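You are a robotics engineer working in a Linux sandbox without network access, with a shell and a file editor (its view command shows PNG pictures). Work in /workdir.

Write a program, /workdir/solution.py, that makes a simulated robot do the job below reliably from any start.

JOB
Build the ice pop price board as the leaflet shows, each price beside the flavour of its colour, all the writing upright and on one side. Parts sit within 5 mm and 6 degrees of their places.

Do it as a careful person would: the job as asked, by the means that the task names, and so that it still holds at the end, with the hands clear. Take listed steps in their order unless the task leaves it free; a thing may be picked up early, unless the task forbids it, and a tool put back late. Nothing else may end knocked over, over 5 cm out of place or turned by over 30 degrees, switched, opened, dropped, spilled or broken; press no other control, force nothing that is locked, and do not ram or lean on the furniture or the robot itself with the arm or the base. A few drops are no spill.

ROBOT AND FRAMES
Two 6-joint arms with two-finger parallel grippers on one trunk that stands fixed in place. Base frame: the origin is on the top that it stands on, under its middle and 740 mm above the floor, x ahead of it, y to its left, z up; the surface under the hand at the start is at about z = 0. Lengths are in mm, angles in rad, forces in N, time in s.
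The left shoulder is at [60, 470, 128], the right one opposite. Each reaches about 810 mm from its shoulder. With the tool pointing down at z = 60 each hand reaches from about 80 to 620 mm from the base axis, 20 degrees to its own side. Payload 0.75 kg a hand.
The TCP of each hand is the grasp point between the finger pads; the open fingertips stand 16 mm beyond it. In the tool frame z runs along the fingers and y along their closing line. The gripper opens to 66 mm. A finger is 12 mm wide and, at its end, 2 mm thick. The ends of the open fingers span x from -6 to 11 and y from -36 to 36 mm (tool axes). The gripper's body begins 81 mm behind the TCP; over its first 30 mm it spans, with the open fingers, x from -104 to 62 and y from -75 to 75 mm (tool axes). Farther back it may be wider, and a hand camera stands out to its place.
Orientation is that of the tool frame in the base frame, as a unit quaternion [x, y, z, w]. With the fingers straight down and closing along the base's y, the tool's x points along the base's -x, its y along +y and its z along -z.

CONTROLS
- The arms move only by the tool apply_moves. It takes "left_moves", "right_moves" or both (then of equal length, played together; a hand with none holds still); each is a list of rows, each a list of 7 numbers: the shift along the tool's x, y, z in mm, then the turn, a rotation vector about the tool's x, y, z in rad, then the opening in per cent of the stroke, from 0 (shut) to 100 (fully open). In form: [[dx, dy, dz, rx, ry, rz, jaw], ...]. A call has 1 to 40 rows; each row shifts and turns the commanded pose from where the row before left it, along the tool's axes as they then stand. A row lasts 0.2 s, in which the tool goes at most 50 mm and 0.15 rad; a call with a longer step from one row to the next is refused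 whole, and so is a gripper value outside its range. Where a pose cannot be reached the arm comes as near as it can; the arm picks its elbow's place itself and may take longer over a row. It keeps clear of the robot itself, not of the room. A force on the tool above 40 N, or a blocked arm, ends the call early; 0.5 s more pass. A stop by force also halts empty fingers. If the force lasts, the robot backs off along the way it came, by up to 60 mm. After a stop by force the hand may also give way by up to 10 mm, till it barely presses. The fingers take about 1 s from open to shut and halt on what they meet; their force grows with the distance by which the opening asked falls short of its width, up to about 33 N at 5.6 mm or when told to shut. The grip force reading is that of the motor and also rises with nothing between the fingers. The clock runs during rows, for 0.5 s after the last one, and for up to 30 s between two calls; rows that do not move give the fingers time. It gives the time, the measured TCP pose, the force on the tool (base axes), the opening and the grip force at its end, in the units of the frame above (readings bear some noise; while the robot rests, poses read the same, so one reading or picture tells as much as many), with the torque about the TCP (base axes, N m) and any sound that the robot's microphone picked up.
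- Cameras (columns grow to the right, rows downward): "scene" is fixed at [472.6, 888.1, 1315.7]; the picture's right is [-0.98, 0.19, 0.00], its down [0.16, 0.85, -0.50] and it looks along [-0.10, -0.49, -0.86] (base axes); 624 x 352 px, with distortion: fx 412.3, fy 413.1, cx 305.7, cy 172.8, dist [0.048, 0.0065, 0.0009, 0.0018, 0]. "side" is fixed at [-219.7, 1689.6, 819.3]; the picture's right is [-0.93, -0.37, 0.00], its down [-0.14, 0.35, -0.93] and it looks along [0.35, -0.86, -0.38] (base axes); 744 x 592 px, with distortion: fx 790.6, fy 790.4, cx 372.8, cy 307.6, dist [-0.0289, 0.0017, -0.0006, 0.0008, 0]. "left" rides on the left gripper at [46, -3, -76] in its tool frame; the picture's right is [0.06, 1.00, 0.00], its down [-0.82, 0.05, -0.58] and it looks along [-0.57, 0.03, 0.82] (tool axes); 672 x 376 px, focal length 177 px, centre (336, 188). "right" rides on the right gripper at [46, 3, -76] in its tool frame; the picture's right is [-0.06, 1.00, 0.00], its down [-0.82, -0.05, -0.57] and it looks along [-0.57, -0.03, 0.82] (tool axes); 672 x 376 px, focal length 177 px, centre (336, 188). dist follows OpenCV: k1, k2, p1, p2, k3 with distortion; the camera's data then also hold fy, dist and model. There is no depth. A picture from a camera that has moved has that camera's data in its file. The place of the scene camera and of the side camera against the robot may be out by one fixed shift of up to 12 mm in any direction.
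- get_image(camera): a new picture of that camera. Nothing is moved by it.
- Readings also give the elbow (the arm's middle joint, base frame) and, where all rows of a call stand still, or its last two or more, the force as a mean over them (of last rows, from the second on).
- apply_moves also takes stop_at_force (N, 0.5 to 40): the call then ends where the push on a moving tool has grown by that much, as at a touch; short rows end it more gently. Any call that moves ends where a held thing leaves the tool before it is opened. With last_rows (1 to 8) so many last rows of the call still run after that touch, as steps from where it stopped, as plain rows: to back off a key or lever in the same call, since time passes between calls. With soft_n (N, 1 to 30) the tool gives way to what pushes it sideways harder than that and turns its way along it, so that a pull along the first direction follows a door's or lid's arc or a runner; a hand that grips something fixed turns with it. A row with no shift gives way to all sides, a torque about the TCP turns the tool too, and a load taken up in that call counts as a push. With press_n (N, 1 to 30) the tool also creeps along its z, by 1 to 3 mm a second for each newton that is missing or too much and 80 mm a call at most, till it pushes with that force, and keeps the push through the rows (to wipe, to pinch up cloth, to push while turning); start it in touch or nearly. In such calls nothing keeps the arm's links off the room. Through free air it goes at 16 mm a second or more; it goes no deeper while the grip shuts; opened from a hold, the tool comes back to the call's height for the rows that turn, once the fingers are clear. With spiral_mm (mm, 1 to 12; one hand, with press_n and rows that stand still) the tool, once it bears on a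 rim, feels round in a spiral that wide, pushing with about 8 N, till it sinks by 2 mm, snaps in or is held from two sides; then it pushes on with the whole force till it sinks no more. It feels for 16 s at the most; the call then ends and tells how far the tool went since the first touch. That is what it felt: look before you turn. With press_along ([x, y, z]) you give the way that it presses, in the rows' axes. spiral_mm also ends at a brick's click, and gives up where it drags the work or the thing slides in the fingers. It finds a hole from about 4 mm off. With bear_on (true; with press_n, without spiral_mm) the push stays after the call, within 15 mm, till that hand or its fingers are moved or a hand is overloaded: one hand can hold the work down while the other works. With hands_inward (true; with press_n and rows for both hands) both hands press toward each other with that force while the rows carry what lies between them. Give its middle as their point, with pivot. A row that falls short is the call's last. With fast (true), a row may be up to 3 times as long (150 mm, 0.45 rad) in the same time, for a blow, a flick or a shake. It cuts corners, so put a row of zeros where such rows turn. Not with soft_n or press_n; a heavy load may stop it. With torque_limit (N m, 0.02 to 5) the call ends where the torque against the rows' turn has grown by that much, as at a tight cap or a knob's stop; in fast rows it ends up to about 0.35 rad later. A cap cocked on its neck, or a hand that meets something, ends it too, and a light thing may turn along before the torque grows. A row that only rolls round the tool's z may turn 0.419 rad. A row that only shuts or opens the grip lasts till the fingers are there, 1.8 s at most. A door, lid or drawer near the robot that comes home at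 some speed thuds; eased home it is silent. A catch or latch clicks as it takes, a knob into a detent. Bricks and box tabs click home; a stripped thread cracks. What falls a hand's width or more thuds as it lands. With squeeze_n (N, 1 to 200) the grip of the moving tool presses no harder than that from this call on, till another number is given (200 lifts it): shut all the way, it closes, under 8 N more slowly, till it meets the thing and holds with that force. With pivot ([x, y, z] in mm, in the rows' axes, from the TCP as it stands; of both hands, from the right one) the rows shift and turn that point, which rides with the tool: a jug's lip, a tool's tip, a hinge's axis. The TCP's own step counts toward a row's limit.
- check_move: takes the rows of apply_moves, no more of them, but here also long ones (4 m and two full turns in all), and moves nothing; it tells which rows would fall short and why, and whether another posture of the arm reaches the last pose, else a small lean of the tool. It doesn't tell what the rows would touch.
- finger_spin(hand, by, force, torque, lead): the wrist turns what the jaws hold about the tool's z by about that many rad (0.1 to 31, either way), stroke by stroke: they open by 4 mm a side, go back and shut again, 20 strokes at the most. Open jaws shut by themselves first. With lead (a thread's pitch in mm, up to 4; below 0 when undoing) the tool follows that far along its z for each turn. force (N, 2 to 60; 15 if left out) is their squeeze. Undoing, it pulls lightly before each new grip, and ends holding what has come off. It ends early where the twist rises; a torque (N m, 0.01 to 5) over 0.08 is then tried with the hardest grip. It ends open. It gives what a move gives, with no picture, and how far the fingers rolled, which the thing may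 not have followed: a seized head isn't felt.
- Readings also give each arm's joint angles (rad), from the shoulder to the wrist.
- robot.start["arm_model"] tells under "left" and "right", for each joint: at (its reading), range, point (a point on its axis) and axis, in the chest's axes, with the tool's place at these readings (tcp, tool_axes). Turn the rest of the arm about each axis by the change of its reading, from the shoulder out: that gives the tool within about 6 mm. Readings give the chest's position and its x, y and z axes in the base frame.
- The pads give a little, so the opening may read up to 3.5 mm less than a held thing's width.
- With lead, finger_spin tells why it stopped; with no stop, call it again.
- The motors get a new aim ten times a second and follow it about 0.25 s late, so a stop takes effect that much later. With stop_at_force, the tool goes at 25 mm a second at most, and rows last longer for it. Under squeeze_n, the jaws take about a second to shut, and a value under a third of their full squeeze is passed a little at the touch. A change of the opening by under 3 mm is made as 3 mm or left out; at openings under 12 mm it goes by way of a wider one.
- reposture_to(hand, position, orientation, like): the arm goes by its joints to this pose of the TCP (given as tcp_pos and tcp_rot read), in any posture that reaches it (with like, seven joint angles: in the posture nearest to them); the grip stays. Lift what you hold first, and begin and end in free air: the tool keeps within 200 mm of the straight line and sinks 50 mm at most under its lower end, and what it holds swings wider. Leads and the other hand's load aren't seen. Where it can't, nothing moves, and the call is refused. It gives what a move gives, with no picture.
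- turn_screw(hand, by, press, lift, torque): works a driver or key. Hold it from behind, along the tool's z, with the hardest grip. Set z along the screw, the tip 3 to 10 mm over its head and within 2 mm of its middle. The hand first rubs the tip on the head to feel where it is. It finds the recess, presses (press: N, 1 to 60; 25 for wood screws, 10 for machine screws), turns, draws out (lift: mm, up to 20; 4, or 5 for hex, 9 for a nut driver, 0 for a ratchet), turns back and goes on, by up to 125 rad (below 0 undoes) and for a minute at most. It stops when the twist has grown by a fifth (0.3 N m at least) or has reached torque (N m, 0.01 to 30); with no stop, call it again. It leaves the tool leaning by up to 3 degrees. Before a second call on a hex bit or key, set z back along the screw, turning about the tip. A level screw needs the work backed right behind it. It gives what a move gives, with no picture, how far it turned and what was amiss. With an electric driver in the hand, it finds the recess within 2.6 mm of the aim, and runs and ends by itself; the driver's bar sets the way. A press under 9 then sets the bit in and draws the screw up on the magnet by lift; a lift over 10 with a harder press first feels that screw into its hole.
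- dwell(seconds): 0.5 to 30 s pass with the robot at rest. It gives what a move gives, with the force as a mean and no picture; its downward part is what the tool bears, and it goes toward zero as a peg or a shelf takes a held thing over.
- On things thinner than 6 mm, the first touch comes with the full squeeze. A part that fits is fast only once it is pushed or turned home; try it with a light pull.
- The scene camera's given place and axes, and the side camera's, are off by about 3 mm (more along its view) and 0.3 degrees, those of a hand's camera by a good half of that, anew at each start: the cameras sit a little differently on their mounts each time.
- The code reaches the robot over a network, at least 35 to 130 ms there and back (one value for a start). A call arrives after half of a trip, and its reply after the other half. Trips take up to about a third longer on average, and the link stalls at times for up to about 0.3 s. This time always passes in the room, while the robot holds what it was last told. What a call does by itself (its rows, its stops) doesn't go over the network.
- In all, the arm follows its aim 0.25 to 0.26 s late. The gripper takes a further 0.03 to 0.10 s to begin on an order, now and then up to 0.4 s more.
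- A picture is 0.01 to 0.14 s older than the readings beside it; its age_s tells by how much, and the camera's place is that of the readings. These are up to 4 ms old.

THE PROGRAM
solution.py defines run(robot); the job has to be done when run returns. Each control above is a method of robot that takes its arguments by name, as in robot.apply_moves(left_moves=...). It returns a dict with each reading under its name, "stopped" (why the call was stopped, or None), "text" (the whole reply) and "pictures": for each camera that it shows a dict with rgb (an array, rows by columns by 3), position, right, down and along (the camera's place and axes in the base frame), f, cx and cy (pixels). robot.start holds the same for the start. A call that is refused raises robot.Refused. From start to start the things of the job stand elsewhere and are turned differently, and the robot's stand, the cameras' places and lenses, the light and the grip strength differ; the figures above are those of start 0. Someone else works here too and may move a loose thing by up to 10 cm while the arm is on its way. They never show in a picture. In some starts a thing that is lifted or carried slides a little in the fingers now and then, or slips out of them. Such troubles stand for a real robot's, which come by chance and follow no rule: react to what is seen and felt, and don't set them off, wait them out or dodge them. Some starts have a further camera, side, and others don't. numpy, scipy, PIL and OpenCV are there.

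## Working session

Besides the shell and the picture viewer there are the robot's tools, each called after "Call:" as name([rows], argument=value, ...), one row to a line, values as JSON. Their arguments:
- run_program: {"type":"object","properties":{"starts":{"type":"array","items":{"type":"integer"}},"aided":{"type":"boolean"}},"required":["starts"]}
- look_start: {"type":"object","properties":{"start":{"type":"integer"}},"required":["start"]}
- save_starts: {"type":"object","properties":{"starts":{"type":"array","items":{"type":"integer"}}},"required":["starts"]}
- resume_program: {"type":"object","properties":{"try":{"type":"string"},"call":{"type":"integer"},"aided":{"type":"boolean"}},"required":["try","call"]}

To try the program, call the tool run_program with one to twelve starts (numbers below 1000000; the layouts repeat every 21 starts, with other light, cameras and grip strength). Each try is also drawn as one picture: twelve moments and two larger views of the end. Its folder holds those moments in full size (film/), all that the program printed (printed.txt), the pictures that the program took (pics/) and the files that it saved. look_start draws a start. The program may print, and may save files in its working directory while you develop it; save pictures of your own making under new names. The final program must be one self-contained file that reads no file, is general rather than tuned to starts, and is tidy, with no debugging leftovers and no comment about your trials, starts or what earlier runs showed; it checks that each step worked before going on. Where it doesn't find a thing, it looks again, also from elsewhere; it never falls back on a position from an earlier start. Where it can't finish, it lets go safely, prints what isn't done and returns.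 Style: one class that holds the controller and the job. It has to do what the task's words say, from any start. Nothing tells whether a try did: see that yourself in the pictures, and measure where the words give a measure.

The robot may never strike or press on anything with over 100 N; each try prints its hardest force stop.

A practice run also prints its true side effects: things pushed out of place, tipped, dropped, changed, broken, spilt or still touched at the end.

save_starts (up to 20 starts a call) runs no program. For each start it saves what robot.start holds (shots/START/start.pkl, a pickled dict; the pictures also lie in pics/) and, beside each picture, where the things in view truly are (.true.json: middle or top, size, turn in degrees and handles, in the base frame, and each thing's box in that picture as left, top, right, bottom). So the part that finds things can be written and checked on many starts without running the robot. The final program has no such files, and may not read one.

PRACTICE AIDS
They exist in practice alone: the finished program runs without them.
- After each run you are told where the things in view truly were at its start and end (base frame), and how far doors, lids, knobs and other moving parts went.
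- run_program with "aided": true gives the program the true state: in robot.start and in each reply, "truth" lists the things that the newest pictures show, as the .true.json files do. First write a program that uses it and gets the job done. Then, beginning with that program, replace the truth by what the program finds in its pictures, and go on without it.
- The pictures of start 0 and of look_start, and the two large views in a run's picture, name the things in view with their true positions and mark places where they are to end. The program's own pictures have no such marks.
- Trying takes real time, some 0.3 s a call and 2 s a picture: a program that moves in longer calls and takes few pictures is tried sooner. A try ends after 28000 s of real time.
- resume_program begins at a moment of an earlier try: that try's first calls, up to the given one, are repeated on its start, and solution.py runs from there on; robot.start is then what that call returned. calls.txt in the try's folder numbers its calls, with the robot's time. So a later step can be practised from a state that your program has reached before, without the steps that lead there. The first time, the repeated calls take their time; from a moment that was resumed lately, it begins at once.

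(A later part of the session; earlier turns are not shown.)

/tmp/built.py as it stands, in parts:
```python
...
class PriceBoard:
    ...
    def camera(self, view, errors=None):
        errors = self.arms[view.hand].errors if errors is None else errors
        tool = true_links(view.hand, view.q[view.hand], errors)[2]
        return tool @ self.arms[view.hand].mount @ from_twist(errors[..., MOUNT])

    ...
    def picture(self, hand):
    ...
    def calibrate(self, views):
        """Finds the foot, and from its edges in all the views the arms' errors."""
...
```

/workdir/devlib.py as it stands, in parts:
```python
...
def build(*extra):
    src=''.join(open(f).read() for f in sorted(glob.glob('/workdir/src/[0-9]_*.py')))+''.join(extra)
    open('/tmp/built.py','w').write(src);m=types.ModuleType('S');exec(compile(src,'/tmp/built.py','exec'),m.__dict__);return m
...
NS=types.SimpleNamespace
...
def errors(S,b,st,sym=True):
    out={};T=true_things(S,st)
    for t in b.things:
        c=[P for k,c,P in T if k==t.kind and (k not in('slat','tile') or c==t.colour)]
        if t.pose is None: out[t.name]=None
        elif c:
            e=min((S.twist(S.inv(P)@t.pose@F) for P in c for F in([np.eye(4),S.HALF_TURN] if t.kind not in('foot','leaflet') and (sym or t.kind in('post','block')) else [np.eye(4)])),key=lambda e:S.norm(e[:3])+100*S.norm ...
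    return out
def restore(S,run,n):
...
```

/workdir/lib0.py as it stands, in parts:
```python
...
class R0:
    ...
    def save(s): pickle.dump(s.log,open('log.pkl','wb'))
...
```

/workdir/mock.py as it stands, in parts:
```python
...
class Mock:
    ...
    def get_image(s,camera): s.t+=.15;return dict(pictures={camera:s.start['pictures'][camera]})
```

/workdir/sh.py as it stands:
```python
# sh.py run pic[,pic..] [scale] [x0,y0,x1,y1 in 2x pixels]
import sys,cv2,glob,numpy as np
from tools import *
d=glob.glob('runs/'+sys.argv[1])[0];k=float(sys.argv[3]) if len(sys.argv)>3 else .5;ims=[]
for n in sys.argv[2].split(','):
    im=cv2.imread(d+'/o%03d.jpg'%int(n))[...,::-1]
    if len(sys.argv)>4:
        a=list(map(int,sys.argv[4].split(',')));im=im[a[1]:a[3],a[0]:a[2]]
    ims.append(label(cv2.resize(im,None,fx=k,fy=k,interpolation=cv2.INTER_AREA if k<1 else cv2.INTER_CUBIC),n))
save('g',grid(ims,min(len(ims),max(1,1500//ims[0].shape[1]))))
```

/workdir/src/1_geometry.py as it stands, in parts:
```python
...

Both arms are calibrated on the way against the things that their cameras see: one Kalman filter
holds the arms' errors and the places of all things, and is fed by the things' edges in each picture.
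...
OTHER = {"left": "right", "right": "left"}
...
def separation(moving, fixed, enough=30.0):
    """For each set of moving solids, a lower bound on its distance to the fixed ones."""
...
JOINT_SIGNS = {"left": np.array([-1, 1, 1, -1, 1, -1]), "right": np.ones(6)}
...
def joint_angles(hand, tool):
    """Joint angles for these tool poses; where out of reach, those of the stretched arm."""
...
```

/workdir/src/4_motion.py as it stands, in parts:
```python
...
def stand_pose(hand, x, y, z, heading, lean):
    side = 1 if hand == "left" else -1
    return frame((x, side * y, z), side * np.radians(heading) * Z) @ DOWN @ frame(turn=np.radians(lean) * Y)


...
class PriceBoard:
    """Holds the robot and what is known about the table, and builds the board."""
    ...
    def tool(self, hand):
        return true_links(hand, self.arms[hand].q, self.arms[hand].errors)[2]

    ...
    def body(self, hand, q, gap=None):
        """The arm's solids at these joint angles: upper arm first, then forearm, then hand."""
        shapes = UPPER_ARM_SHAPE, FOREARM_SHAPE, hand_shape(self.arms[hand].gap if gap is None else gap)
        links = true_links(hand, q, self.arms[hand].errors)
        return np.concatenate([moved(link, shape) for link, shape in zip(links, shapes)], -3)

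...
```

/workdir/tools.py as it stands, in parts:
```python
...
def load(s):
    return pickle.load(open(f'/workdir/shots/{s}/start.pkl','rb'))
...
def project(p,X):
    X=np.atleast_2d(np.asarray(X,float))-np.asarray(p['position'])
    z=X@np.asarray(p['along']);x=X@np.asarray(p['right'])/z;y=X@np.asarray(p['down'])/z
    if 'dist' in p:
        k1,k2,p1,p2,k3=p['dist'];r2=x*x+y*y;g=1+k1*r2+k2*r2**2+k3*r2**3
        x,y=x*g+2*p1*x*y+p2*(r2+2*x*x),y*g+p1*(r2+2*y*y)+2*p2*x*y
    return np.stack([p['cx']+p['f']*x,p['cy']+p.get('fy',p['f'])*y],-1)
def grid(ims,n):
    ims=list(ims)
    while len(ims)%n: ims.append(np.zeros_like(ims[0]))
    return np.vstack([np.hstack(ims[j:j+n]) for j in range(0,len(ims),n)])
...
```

```bash
cd /workdir && python sh.py 009_start0 24,25,27,54
```

```text
(no output)
```

View /workdir/v/g.png

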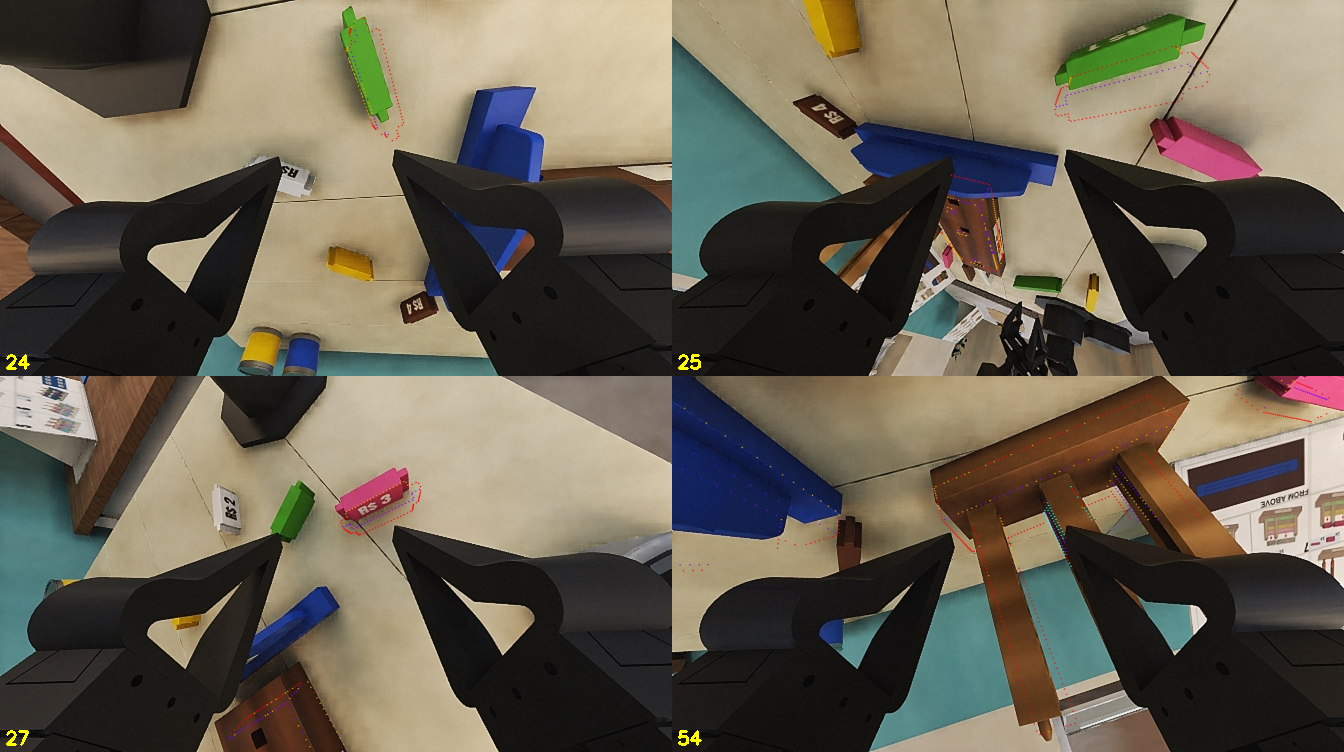

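```bash
cd /workdir && ls runs/009_start0/pics | sed -n '5,14p' | xargs; cat runs/009_start0/pics/$(ls runs/009_start0/pics | grep json | sed -n 6p); ls runs/009_start0/pics | wc -l; du -sh runs; df -h . | tail -1
```

```text
000_scene.json 000_scene.png 000_side.json 000_side.png 007_left.json 007_left.png 009_left.json 009_left.png 012_left.json 012_left.png
{"position": [163.8, 194.1, 370.0], "right": [-0.0628, 0.998, 0.0116], "down": [0.8909, 0.0507, 0.4514], "along": [0.4498, 0.0387, -0.8923], "f": 177.4, "cx": 336.0, "cy": 188.0, "age_s": 0.045}134
1.4G	runs
/dev/vda        252G  2.9G   79G   4% /
```

```bash
cd /workdir && cat >> devlib.py <<'E'
def load_pic(f):
    p={k:np.array(v) for k,v in json.load(open(f[:-3]+'json')).items()};p['rgb']=cv2.imread(f)[...,::-1].copy();p['f']=float(p['f']);return p
def run_views(S,run,n=22):
    """survey views of a run, from its pics"""
    d=glob.glob(f'/workdir/runs/{run}')[0];start=dict(pictures={});D=pickle.load(open(sorted(glob.glob(d+'/s[0-9]*.pkl'))[0],'rb'))['state']
    from mock import Mock
    rob=Mock(S,int(d.split('start')[1])%21%20);b=S.PriceBoard(rob);views=[]
    for h in S.HANDS:b.arms[h].mount=D['arms'][h]['mount']
    for f in [f for f in sorted(glob.glob(d+'/pics/*.png')) if '/000_' not in f][:n]:
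        h=f.split('_')[-1][:-4];p=load_pic(f);rob.get_image=lambda camera:dict(pictures={camera:p})
        b.arms[S.OTHER[h]].q=S.joint_angles(S.OTHER[h],S.stand_pose(S.OTHER[h],*S.HOME));views.append(b.picture(h));views[-1].rgb=p['rgb']
    return b,views
E
cat > b6.py <<'E'
from devlib import *
import sys
S=build();b,views=run_views(S,sys.argv[1]);M=S.PriceBoard.match
def m(s,v,t,doubt=0):
    f=M(s,v,t,doubt)
    if f:print('%d:%.2f/%.0f%s'%([id(x) for x in views].index(id(v)),f.support,f.size,'' if f.good else '!'),end=' ')
    return f
S.PriceBoard.match=m
C=S.PriceBoard.correct
def c(s,ch):
    C(s,ch)
    if sys._getframe(1).f_code.co_name=='calibrate':print('\n  ',*[(1000*a.errors[:6]).round() for a in s.arms.values()])
S.PriceBoard.correct=c
print(b.calibrate(views))
E
python b6.py 009_start0 | head -20
```

```text
0:0.99/38 0:1.00/38 1:0.78/42 2:1.00/26 4:1.00/41 5:1.00/55 6:0.98/63 7:1.00/32 8:1.00/14 10:0.97/41 11:0.72/25 12:0.71/21 13:0.83/31 15:0.70/65 16:0.75/64 17:0.68/58 18:0.54/26! 19:0.68/24 21:0.36/23! 
   [ -6.   2.  -7.  15. -21.  49.] [-21.  -2.  -4.  27.  33. -11.]
0:0.98/38 0:1.00/38 1:0.79/42 2:1.00/26 4:1.00/41 5:1.00/55 6:0.98/63 7:1.00/32 8:0.95/14 10:0.96/41 11:0.75/24 12:0.74/21 13:0.87/30 15:0.75/66 16:0.80/64 17:0.68/59 18:0.53/27! 19:0.32/9! 21:0.43/22! 
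   [-17.   2.  -7.  15. -21.  50.] [-18.  -4.   2.  29.  35.  -6.]
0:0.99/38 0:1.00/38 1:0.79/42 2:1.00/26 4:1.00/41 5:1.00/55 6:0.98/63 7:1.00/32 8:0.95/14 10:0.96/41 11:0.77/26 12:0.84/21 13:0.86/30 15:0.77/66 16:0.79/64 17:0.68/59 18:0.53/27! 19:0.38/10! 21:0.38/22! 
   [-18.   2.  -7.  15. -21.  50.] [-18.  -4.   3.  30.  35.  -6.]
1:0.45/38! 0:0.35/39! 1:0.48/38! 2:0.30/28! 4:0.76/37 5:0.66/43 6:0.42/63! 7:0.41/38! 8:0.03/27! 10:0.53/43! 11:0.31/20! 13:0.55/29! 15:0.64/65 16:0.54/63! 17:0.65/55 18:0.69/23 19:0.80/19 21:0.61/14 
   [ -9.  -0.  -3.   4. -16.  33.] [  5.   1.  -6.  20.   8. -12.]
1:0.48/39! 0:0.34/38! 1:0.50/38! 2:0.72/26 4:0.96/41 5:0.76/55 6:0.65/63 7:0.65/31 8:0.59/31! 10:0.55/41! 11:0.73/26 12:0.68/21 13:0.84/30 15:0.78/66 16:0.79/64 17:0.66/59 18:0.54/26! 19:0.30/10! 21:0.43/22! 
   [-19.   7. -14.  17. -13.  44.] [-17.  -4. -11.  42.  28.  -4.]
1:0.84/42 0:0.99/38 1:0.84/42 2:1.00/26 4:1.00/41 5:1.00/55 6:0.97/63 7:1.00/33 8:0.85/31 10:0.96/42 11:0.75/25 12:0.83/21 13:0.96/30 15:0.75/65 16:0.81/64 17:0.69/59 18:0.52/26! 19:0.21/9! 21:0.43/22! 
   [-14.   4. -12.  16. -19.  51.] [-23.  -3.   0.  31.  32. -10.]
2:0.27/55! 0:0.40/32! 1:0.24/36! 2:0.29/56! 3:0.29/48! 4:0.32/42! 5:0.34/29! 7:0.29/37! 10:0.29/52! 11:0.26/42! 12:0.26/34! 13:0.30/61! 14:0.35/50! 15:0.21/54! 16:0.31/49! 17:0.81/19 18:0.80/22 21:0.28/23! 
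   [0. 0. 0. 0. 0. 0.] [  5.   1.   4.  28.   9. -30.]
2:0.26/57! 0:0.41/34! 1:0.52/34! 2:0.31/56! 3:0.36/53! 4:0.38/52! 5:0.54/32! 7:0.43/22! 10:0.17/46! 11:0.25/34! 12:0.20/34! 13:0.38/56! 14:0.35/57! 15:0.38/54! 16:0.50/42! 17:0.87/20 18:0.46/28! 21:0.28/26! 
   [0. 0. 0. 0. 0. 0.] [  6.  -1.  -4. -34. -13. -67.]
2:0.33/56! 0:0.56/32! 1:0.54/33! 2:0.37/57! 3:0.27/51! 4:0.44/50! 5:0.44/32! 6:0.60/20 7:0.53/30! 10:0.43/43! 11:0.13/36! 12:0.15/37! 13:0.31/58! 14:0.49/44! 15:0.40/54! 16:0.33/43! 17:0.91/20 18:0.49/28! 21:0.19/27! 
   [  0.  -1.  -4. -30. -11.  -4.] [  5.  -1.  -2. -15.  -7. -46.]
3:0.21/54! 2:0.64/24 3:0.19/53! 4:0.11/20! 10:0.50/20! 11:0.07/40! 12:0.20/46! 13:0.18/54! 14:0.17/52! 15:0.14/47! 16:0.09/35! 17:0.00/23! 18:0.25/24! 19:0.00/29! 20:0.00/28! 21:0.31/28! 
   [ -8.   1.   2. -15.   4.  61.] [0. 0. 0. 0. 0. 0.]
```

```bash
cd /workdir && cat > solution.py <<'E'
import pickle
def run(robot):
    out=dict(start={k:v for k,v in robot.start.items()},pics={})
    for c in ('scene','side','left','right'):
        try: out['pics'][c]=dict(robot.get_image(camera=c)['pictures'][c])
        except Exception as e: pass
    pickle.dump(out,open('d.pkl','wb'))
E
```

```text
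(no output)
```

Call:
resume_program(try="009_start5", call=263)

```text
start 5: the program ran to its end; ended at 452 s after 4 calls; force stops 0; side effects: pb price3 is still touched; picture: runs/010_start5/film.png
truly, at the start (base frame, mm): price board foot middle [334.0, -68.0, 20.0], turned -85.0 degrees; grooved post middle [462.0, -70.0, 110.0], turned -90.0 degrees; grooved post middle [463.0, -140.0, 110.0], turned -90.0 degrees; grooved post middle [463.0, -210.0, 110.0], turned -90.0 degrees; coconut slat middle [294.0, 226.0, 16.0], turned -123.0 degrees; white price tile middle [397.0, -431.0, 16.0], turned -93.0 degrees; strawberry slat middle [484.0, 192.0, 16.0], turned -73.0 degrees; pink price tile middle [202.0, -518.0, 16.0], turned 89.0 degrees; mango slat middle [173.0, 291.0, 16.0], turned 89.0 degrees; yellow price tile middle [204.0, -115.0, 16.0], turned 127.0 degrees; chocolate slat middle [395.0, 208.0, 16.0], turned -99.0 degrees; brown price tile middle [113.0, -189.0, 16.0], turned -60.0 degrees; lime slat middle [193.0, 69.0, 16.0], turned -74.0 degrees; green price tile middle [402.0, -305.0, 16.0], turned -55.0 degrees; headboard middle [561.0, -178.0, 39.0], turned -102.0 degrees; post block middle [463.0, -140.0, 19.0], turned -90.0 degrees
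truly, at the end (base frame, mm): price board foot middle [334.0, -68.0, 20.0], turned -85.0 degrees; grooved post middle [323.0, 63.0, 113.0], turned -85.0 degrees; grooved post middle [345.0, -199.0, 113.0], turned -85.0 degrees; grooved post middle [338.0, -113.0, 113.0], turned 95.0 degrees; coconut slat middle [294.0, 226.0, 16.0], turned -123.0 degrees; white price tile middle [397.0, -431.0, 16.0], turned -93.0 degrees; strawberry slat middle [484.0, 192.0, 16.0], turned -73.0 degrees; pink price tile middle [202.0, -518.0, 16.0], turned 89.0 degrees; mango slat middle [173.0, 291.0, 16.0], turned 89.0 degrees; yellow price tile middle [204.0, -115.0, 16.0], turned 127.0 degrees; chocolate slat middle [331.0, -25.0, 88.0], turned -85.0 degrees; brown price tile middle [344.0, -168.0, 270.0], turned -84.0 degrees; lime slat middle [330.0, -25.0, 56.0], turned -85.0 degrees; green price tile middle [341.0, -157.0, 56.0], turned -86.0 degrees; headboard middle [561.0, -178.0, 39.0], turned -102.0 degrees; post block middle [463.0, -140.0, 19.0], turned -90.0 degrees
```

```bash
cd /workdir && cat > t4.py <<'E'
from devlib import *
S=build();b=restore(S,'009_start5',92);D=pickle.load(open('runs/010_start5/d.pkl','rb'))
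for h in S.HANDS:b.arms[h].q=np.delete(D['start'][h+'_joint angles'],2)*S.JOINT_SIGNS[h];print(b.arms[h].q,b.tool(h)[:3,3],D['start'][h+'_contact_force'])
L,R=b.body('left',b.arms['left'].q,66),b.body('right',b.arms['right'].q,17)
G=np.array([[S.separation(l[None,None],r[None],99)[0] for r in R] for l in L]);print(G.min(),np.unravel_index(G.argmin(),G.shape));print(np.sort(G.ravel())[:6])
ims=[]
for c,p in D['pics'].items():
    k=2;im=cv2.resize(p['rgb'],None,fx=k,fy=k,interpolation=cv2.INTER_CUBIC);im=(255*(im/255)**.6).astype(np.uint8)
    if c in S.HANDS:
        v=NS(hand=c,q={h:b.arms[h].q for h in S.HANDS});C=b.camera(v);p={**p,'position':C[:3,3],'right':C[:3,0],'down':C[:3,1],'along':C[:3,2]}
    for B,col,h in((L,(255,255,0),'left'),(R,(0,255,255),'right')):
        for s in B if h!=c else []:
            if ((s-p['position'])@np.array(p['along'])).min()>5:
                u=project(p,s)*k
                for a,e in S.EDGES:cv2.line(im,tuple(u[a].astype(int)),tuple(u[e].astype(int)),col,1,cv2.LINE_AA)
    if c not in S.HANDS:
        u=project(p,(b.tool('left')[:3,3]+b.tool('right')[:3,3])/2+(0,0,80))[0]*k;im=cv2.resize(cv2.getRectSubPix(im,(504,282),tuple(u)),(1344,752))
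    ims.append(cv2.resize(im,(800,448),interpolation=cv2.INTER_AREA))
save('g',grid(ims,2))
E
python t4.py
```

```text
[-1.21  0.4   1.31  0.77  0.76 -1.21] [349.71 -71.44 228.94] [-2.0, 3.8, -0.6]
[ 0.8   0.18  1.18  0.04  1.74 -0.82] [ 346.66 -172.61  274.76] [-2.1, -1.9, -1.1]
-3 (np.int64(11), np.int64(11))
[-3 31 38 46 48 53]
```

View /workdir/v/g.png

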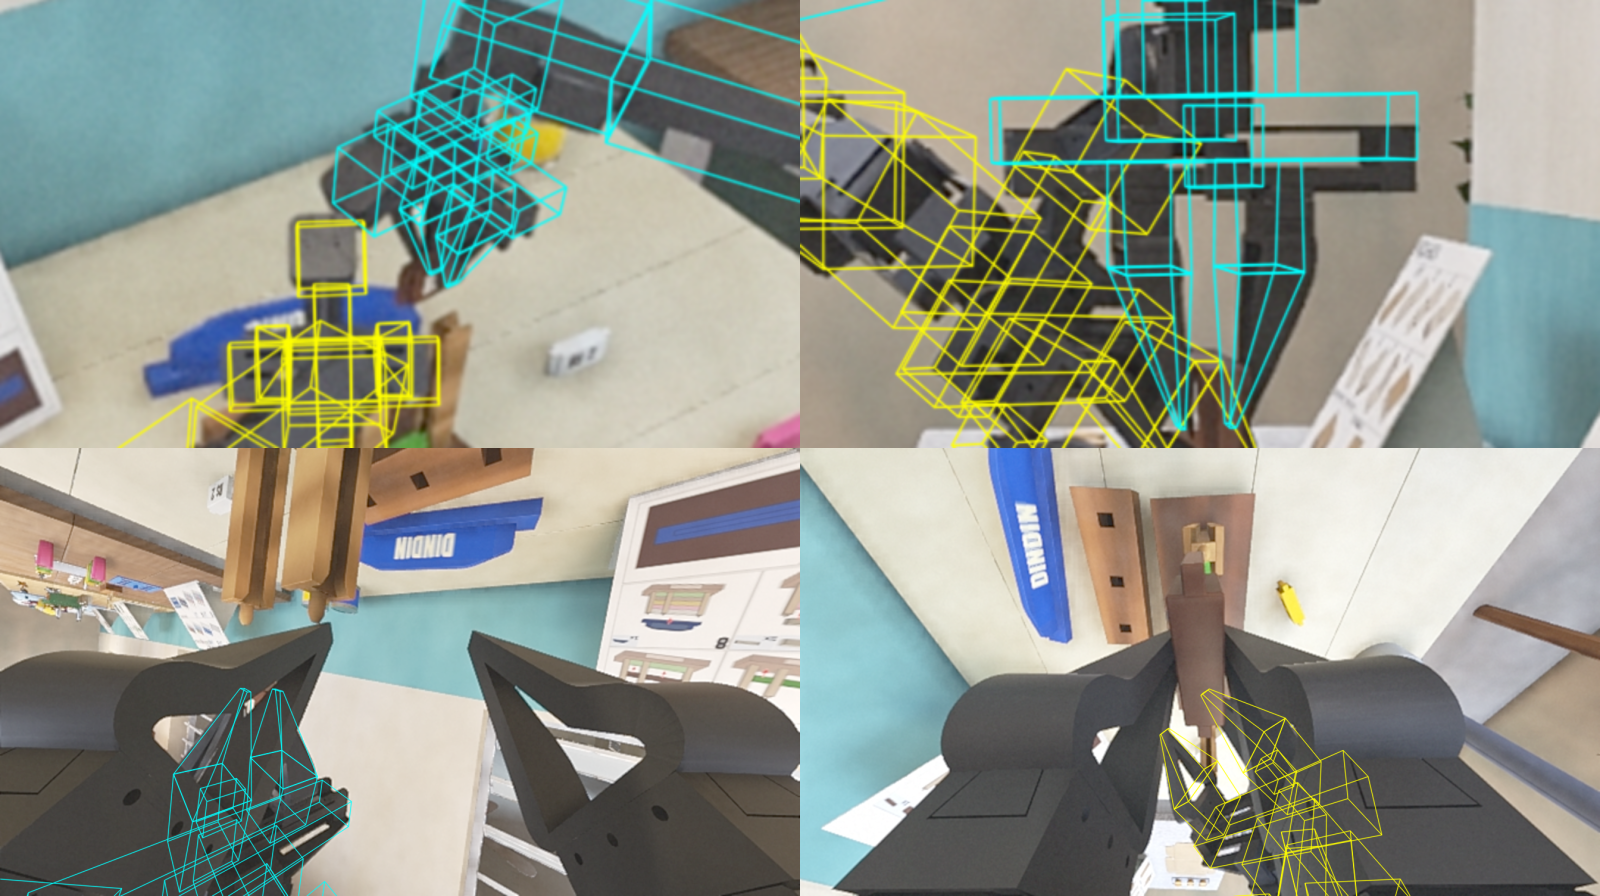

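```bash
cd /workdir && ls && wc -l src/*.py && cat src/1_geometry.py src/2_parts.py
```

```text
a1.py
a2.py
a3.py
a4.py
a5.py
b1.py
b2.py
b3.py
b4.py
b5.py
b6.py
devlib.py
e1.py
e2.py
e3.py
ed.py
faces.pkl
lib0.py
mk.py
mock.py
p1.py
pics
plan.py
runs
sh.py
shots
solution.py
src
start0
t1.py
t2.py
t3.py
t4.py
tools.py
v
vis0.py
  210 src/1_geometry.py
   67 src/2_parts.py
  269 src/3_pictures.py
  264 src/4_motion.py
  198 src/5_seeing.py
  188 src/6_looking.py
  169 src/7_handling.py
  134 src/8_job.py
   22 src/collect.py
   70 src/dev.py
   21 src/steps.py
 1612 total
"""Builds the ice pop price board: three posts, five rows of slat and price tile, the headboard.

Both arms are calibrated on the way against the things that their cameras see: one Kalman filter
holds the arms' errors and the places of all things, and is fed by the things' edges in each picture.
Lengths are in mm, angles in rad. Poses are 4 x 4 matrices; most functions also take stacks of them.
"""
from functools import cache
from itertools import islice, permutations, product
from types import SimpleNamespace

import cv2
import numpy as np
from numpy.linalg import inv, norm
from scipy.linalg import block_diag
from scipy.ndimage import grey_dilation
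from scipy.spatial.transform import Rotation

HANDS = ("left", "right")
OTHER = {"left": "right", "right": "left"}
X, Y, Z = np.eye(3)


# ---------------------------------------------------------------- geometry

def frame(shift=(0, 0, 0), turn=(0, 0, 0)):
    """The pose with this shift and this rotation vector."""
    shift, turn = np.broadcast_arrays(np.asarray(shift, float), np.asarray(turn, float))
    pose = np.zeros(shift.shape[:-1] + (4, 4))
    rotation = Rotation.from_rotvec(turn.reshape(-1, 3).copy()).as_matrix()
    pose[..., :3, :3] = rotation.reshape(shift.shape[:-1] + (3, 3))
    pose[..., :3, 3] = shift
    pose[..., 3, 3] = 1
    return pose


def from_axes(x, y, z, origin):
    pose = frame(origin + 0 * z)
    pose[..., :3, :3] = np.stack(np.broadcast_arrays(x, y, z), -1)
    return pose


def from_twist(vector):
    return frame(vector[..., :3], vector[..., 3:])


def twist(pose):
    """Shift and rotation vector of a pose, as six numbers."""
    turn = Rotation.from_matrix(pose[..., :3, :3].reshape(-1, 3, 3)).as_rotvec()
    return np.concatenate([pose[..., :3, 3], turn.reshape(pose.shape[:-2] + (3,))], -1)


def unit(vector):
    return vector / (norm(vector, axis=-1, keepdims=True) + 1e-12)


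def moved(pose, points):
    """The points (any shape) as carried by each of the poses."""
    flat = np.reshape(points, (-1, 3)) @ np.swapaxes(pose[..., :3, :3], -1, -2) + pose[..., None, :3, 3]
    return flat.reshape(pose.shape[:-2] + np.shape(points))


def raised(pose, heights):
    return frame(np.multiply.outer(heights, Z)) @ pose


def adjoint(axes):
    """The matrix that takes a twist along these axes into the frame in which they are given."""
    carry = block_diag(axes[:3, :3], axes[:3, :3])
    carry[:3, 3:] = np.cross(axes[:3, 3], axes[:3, :3].T).T
    return carry


def doubt_of(shift, turn, axes=np.eye(4)):
    """The covariance of a twist that has these standard deviations along and about the given axes."""
    return adjoint(axes) @ np.diag(np.r_[shift * np.ones(3), turn * np.ones(3)] ** 2) @ adjoint(axes).T


def table_axes(pose):
    """The base frame's axes in the frame of a thing at this pose."""
    return frame(turn=-twist(pose)[3:])


def span(size):
    return (-size, size) if np.isscalar(size) else tuple(sorted(size))


def solid(x, y, z, top_x=None, top_y=None):
    """Eight corners: a rectangle at the first height and one at the second. A number n means -n..n."""
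    levels = ((x, y, z[0]), (x if top_x is None else top_x, y if top_y is None else top_y, z[1]))
    return np.array([(a, b, height) for xs, ys, height in levels for b in span(ys) for a in span(xs)], float)


FACES = np.array([(0, 2, 4, 6), (1, 3, 5, 7), (0, 1, 4, 5), (2, 3, 6, 7), (0, 1, 2, 3), (4, 5, 6, 7)])
EDGES = np.array([(a, a + bit) for a in range(8) for bit in (1, 2, 4) if not a & bit])


def planes(solids):
    """Outward normals and offsets of the solids' faces."""
    corners = solids[..., FACES, :]
    normals = unit(np.cross(corners[..., 3, :] - corners[..., 0, :], corners[..., 2, :] - corners[..., 1, :]))
    outward = corners.mean(-2) - solids.mean(-2, keepdims=True)
    normals *= np.sign((normals * outward).sum(-1, keepdims=True))
    return normals, (normals * corners[..., 0, :]).sum(-1)


def separation(moving, fixed, enough=30.0):
    """For each set of moving solids, a lower bound on its distance to the fixed ones."""
    def beyond(faces, corners):
        return ((faces[0] @ np.swapaxes(corners, -1, -2)).min(-1) - faces[1]).max(-1)

    low, high = moving.min(2)[:, :, None], moving.max(2)[:, :, None]
    apart = np.maximum(low - fixed.max(1), fixed.min(1) - high).max(-1)
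    sets, first, second = np.nonzero(apart < enough)
    result = np.full(len(moving), enough)
    if len(sets):
        near = moving[sets, first]
        gaps = np.maximum(beyond(planes(near), fixed[second]), beyond([p[second] for p in planes(fixed)], near))
        np.minimum.at(result, sets, np.maximum(gaps, apart[sets, first, second]))
    return result


def cast(solids, rays):
    """Where rays from the origin first hit: multiple of the ray, index of the solid (or -1), normal."""
    normals, offsets = planes(solids)
    slope = (rays @ normals.reshape(-1, 3).T).reshape(len(rays), -1, 6)
    reach = offsets / np.where(abs(slope) < 1e-9, 1e-9, slope)
    entries = np.where(slope < -1e-9, reach, -np.inf)
    entry = entries.max(-1)
    entry[(entry < 1e-3) | (entry >= np.where(slope < -1e-9, np.inf, reach).min(-1))] = 1e9
    rows, index = np.arange(len(rays)), entry.argmin(1)
    depth = entry[rows, index]
    hit = depth < 1e9
    return depth, np.where(hit, index, -1), normals[index, entries[rows, index].argmax(-1)] * hit[:, None]


# ---------------------------------------------------------------- the robot

SHOULDER = {"left": np.array([60.0, 470, 128]), "right": np.array([60.0, -470, 128])}
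JOINT_SIGNS = {"left": np.array([-1, 1, 1, -1, 1, -1]), "right": np.ones(6)}
ELBOW, FOREARM, WRIST_TO_TCP, STROKE = np.array([60.0, 0, 300]), 300.0, 199.7, 66.0
JOINT_LOW = np.array([-2.6, -1.4, 0.5, -1.9, 0.3, -2.95])
JOINT_HIGH = np.array([2.6, 1.17, 2.95, 1.9, 2.13, 2.95])
JOINT_LEVERS = np.array([500, 550, 400, 220, 260, 160])
FRICTION_LAG = np.array([4.5, 9, 6, 3, 3, 5]) / 1000
DOWN, HALF_TURN = frame(turn=np.pi * Y), frame(turn=np.pi * Z)

# The error of an arm: joint offsets, then twists of its base, its tool, its camera, and a part that
# changes as the arm moves.
OFFSETS, BASE, TOOL, MOUNT, SLOP = (slice(6 * i, 6 * i + 6) for i in range(5))
ARM_SIGMA = np.array([0.015, 0.006, 0.01, 0.05, 0.02, 0.05, 1, 1, 1.5, 0.008, 0.008, 0.001,
                      3, 2, 3, 0.004, 0.004, 0.02, 1, 1, 1, 0.003, 0.003, 0.003,
                      0.6, 0.6, 0.6, 0.002, 0.002, 0.002])

UPPER_ARM_SHAPE = np.array([solid(28, 42, (20, 325)), solid((0, 90), 42, (272, 330))])
FOREARM_SHAPE = np.array([solid(32, 38, (0, 200)), solid(28, 34, (200, 325))])
GRIPPER_SHAPE = np.array([solid((-20, 26), 75, (-104, -81)), solid(22, 32, (-142, -104)),
                          solid((40, 62), 12, (-100, -73)), solid((-104, -58), 23, (-135, -88)),
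                          solid((-62, 50), 12, (-140, -104)), solid(30, 32, (-225, -142))])
ROBOT_STAND = np.array([solid(42, 42, (0, 50)), solid(36, 36, (50, 105)),
                        solid((-23, 13), 18, (100, 600), (-178, -142)), solid((-190, -60), 50, (600, 780))]
                       + [block + SHOULDER[hand] * (1, 1, 0) for hand in HANDS
                          for block in (solid(85, 85, (0, 20)), solid(52, 52, (20, 146)))])
ROOM = np.array([solid(1500, 1500, (-200, 0)), solid((800, 1000), 1500, (0, 1500))])


def hand_shape(gap):
    fingers = []
    for side in (-1, 1):
        root = (side * gap / 2, side * (gap / 2 + 24))
        fingers += [solid((-25, 30), root, (-42, 16), (-5, 7), (side * gap / 2, side * (gap / 2 + 2))),
                    solid((-18, 24), root, (-81, -42), (-25, 30))]
    return np.concatenate([fingers, GRIPPER_SHAPE])


def link_poses(hand, q):
    """Poses of the upper arm, the forearm and the tool for these joint angles."""
    upper = frame(SHOULDER[hand], Z * q[..., 0:1]) @ frame(turn=Y * q[..., 1:2])
    fore = upper @ frame(ELBOW, Y * q[..., 2:3])
    wrist = fore @ frame(FOREARM * Z, Z * q[..., 3:4]) @ frame(turn=Y * q[..., 4:5])
    return upper, fore, wrist @ frame(WRIST_TO_TCP * Z, Z * q[..., 5:6])


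def joint_angles(hand, tool):
    """Joint angles for these tool poses; where out of reach, those of the stretched arm."""
    x, y, z = np.moveaxis(tool[..., :3, 3] - WRIST_TO_TCP * tool[..., :3, 2] - SHOULDER[hand], -1, 0)
    upper, kink = norm(ELBOW), np.arctan2(ELBOW[0], ELBOW[2])
    bend = np.arccos(np.clip((x * x + y * y + z * z - upper ** 2 - FOREARM ** 2) / (2 * upper * FOREARM), -1, 1))
    lean = np.arctan2(np.hypot(x, y), z) - np.arctan2(FOREARM * np.sin(bend), upper + FOREARM * np.cos(bend))
    waist = np.arctan2(y, x)
    rest = inv(frame(turn=np.multiply.outer(waist, Z)) @ frame(turn=np.multiply.outer(lean + bend, Y))) @ tool
    return np.stack([waist, lean - kink, bend + kink, np.arctan2(rest[..., 1, 2], rest[..., 0, 2]),
                     np.arccos(np.clip(rest[..., 2, 2], -1, 1)), np.arctan2(rest[..., 2, 1], -rest[..., 2, 0])], -1)


def base_error(hand, errors):
    plate = frame(SHOULDER[hand] * (1, 1, 0))
    return plate @ from_twist(errors[..., BASE]) @ inv(plate)


def true_links(hand, q, errors):
    """As link_poses, for an arm with these errors."""
    upper, fore, tool = (base_error(hand, errors) @ link for link in link_poses(hand, q + errors[..., OFFSETS]))
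    return upper, fore, tool @ from_twist(errors[..., TOOL] + errors[..., SLOP])


def effort(step):
    """About how far the hand and its load sweep in this step of the joints."""
    return norm(step * JOINT_LEVERS, axis=-1)


# ---------------------------------------------------------------- the things

# A part's frame has x along the board and z up; its writing faces -y. A post's origin is at its shoulder.
ROWS = ("green", "brown", "yellow", "pink", "white")
SOCKETS, BLOCK_SOCKETS = (-131.0, 45.0, 131.0), (-70.0, 0.0, 70.0)
FOOT_TOP, BLOCK_TOP, POST_TOP, PIN_TOP, TENON, ROW_HEIGHT = 40.0, 37.0, 162.0, 176.0, 30.0, 32.0

SHAPES = {
    "foot": np.array([solid(170, 60, (0, FOOT_TOP))]),
    "block": np.array([solid(100, 35, (0, BLOCK_TOP))]),
    "post": np.array([solid(13, (4.4 * side, 12 * side), (0, 157.5)) for side in (-1, 1)]
                     + [solid(13, (4.4 * side, 12 * side), (157.5, POST_TOP), None, (7.4 * side, 12 * side))
                        for side in (-1, 1)]
                     + [solid(5, 8, (0, 157.5)), solid(7, 9, (-27, 0)), solid(5, 7, (-TENON, -27), 7, 9)]),
    "slat": np.array([solid(74, 9, (0, ROW_HEIGHT)), solid(82, 3.3, (0, ROW_HEIGHT))]),
    "tile": np.array([solid(29, 9, (0, ROW_HEIGHT)), solid(37, 3.3, (0, ROW_HEIGHT))]),
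    "headboard": np.array([solid(150, 15, (0, 22)), solid(122, 4, (22, 56)), solid(122, 4, (56, 78), 70)]),
    "leaflet": np.array([solid(210, (-96, -94), (0, 265), None, (38, 40))]),
}
# What takes up room as well, but has no sharp edges to be measured.
ROUND_SHAPES = {"post": np.array([solid(4, 4, (157.5, PIN_TOP))]),
                "leaflet": np.array([solid(205, (-90, 96), (0, 200), 150, (10, 14))])}
BULK = {kind: np.concatenate([shape, ROUND_SHAPES.get(kind, shape[:0])]) for kind, shape in SHAPES.items()}
LINES = {kind: shape[:, EDGES].reshape(-1, 2, 3) for kind, shape in SHAPES.items()}
LINES["foot"] = np.concatenate([LINES["foot"]] + [solid(7.6, 9.8, (FOOT_TOP, 0))[[(0, 1), (1, 3), (3, 2), (2, 0)], :] + x * X
                                                  for x in SOCKETS])
MODEL_DOUBT = doubt_of(0.12, 0.001)
# Half length, depth, lowest and highest level of the middle of the writing.
WRITING_FIELD = {"slat": (24, 9, 7, 25), "tile": (21, 9, 7, 25), "headboard": (48, 4, 34, 66)}
TABLE_AREA = ((-80, -720), (790, 720))
STANDING_DOUBT = doubt_of((3, 3, 0.05), (0.001, 0.001, 0.05))
SOCKET_DOUBT = doubt_of(0.7, (0.015, 0.015, 0.03))
# For each kind of part: heights and shifts of the grasp, its greatest tilt in degrees, and the part's width.
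GRIPS = {"slat": ((22, 29), (0, -15, 15, -32, 32, -50, 50), 60, 18), "tile": ((22, 29), (0, -11, 11), 60, 18),
         "post": ((138,), (0,), 90, 24), "headboard": ((50,), (0, -25, 25, -50, 50), 72, 8)}
# How far above its place a part is first touched as it comes down, for those that the hand takes all the way.
ENTRY = {"post": TENON, "headboard": PIN_TOP - POST_TOP}
# The poses in which a thing may come to rest on the table.
RESTS = {kind: [np.eye(4)] for kind in SHAPES}
RESTS["slat"] = RESTS["tile"] = [np.eye(4), frame(9 * Z, -np.pi / 2 * X)]
RESTS["post"] = [frame(12 * Z, np.pi / 2 * X), frame(13 * Z, np.pi / 2 * Y)]


@cache
def grasps(kind):
    """The ways to hold a part. In its frame: the tool's pose as it holds it, and as it takes it, which may be leaning
    so that the closing fingers tip the part, and the way that it comes from. Also the opening before and after."""
    heights, shifts, steepest, width = GRIPS[kind]
    sides, leans = ((0, 90), (0,)) if kind == "post" else ((0,), (0, -16, 16, -30, 30, -45, 45))
    options = []
    for height, shift, tilt, side, lean, roll, wide in product(
            heights, shifts, np.linspace(-steepest, steepest, 13), sides, leans, (0, np.pi), (True, False)):
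        turn = frame(turn=np.radians(side) * Z) @ frame(turn=np.radians(tilt) * Y) @ DOWN @ frame(turn=roll * Z)
        leaning = frame((shift, 0, height), np.radians(lean) * X)
        options.append(SimpleNamespace(
            tool=frame((shift, 0, height)) @ turn, taking=leaning @ turn, way=leaning[:3, 2], width=width + side / 45,
            opening=width + side / 45 + ((46 if wide else 22) if lean else (16 if wide else 9)),
            cost=(2.4 * tilt / steepest) ** 2 + abs(shift) / 30 + (height > heights[0]) + abs(lean) / 4))
    return options


def marks(kind):
    """The corners of the box round a thing."""
    low, high = SHAPES[kind].min((0, 1)), SHAPES[kind].max((0, 1))
    return solid(*zip(low + 1, high - 1))
```

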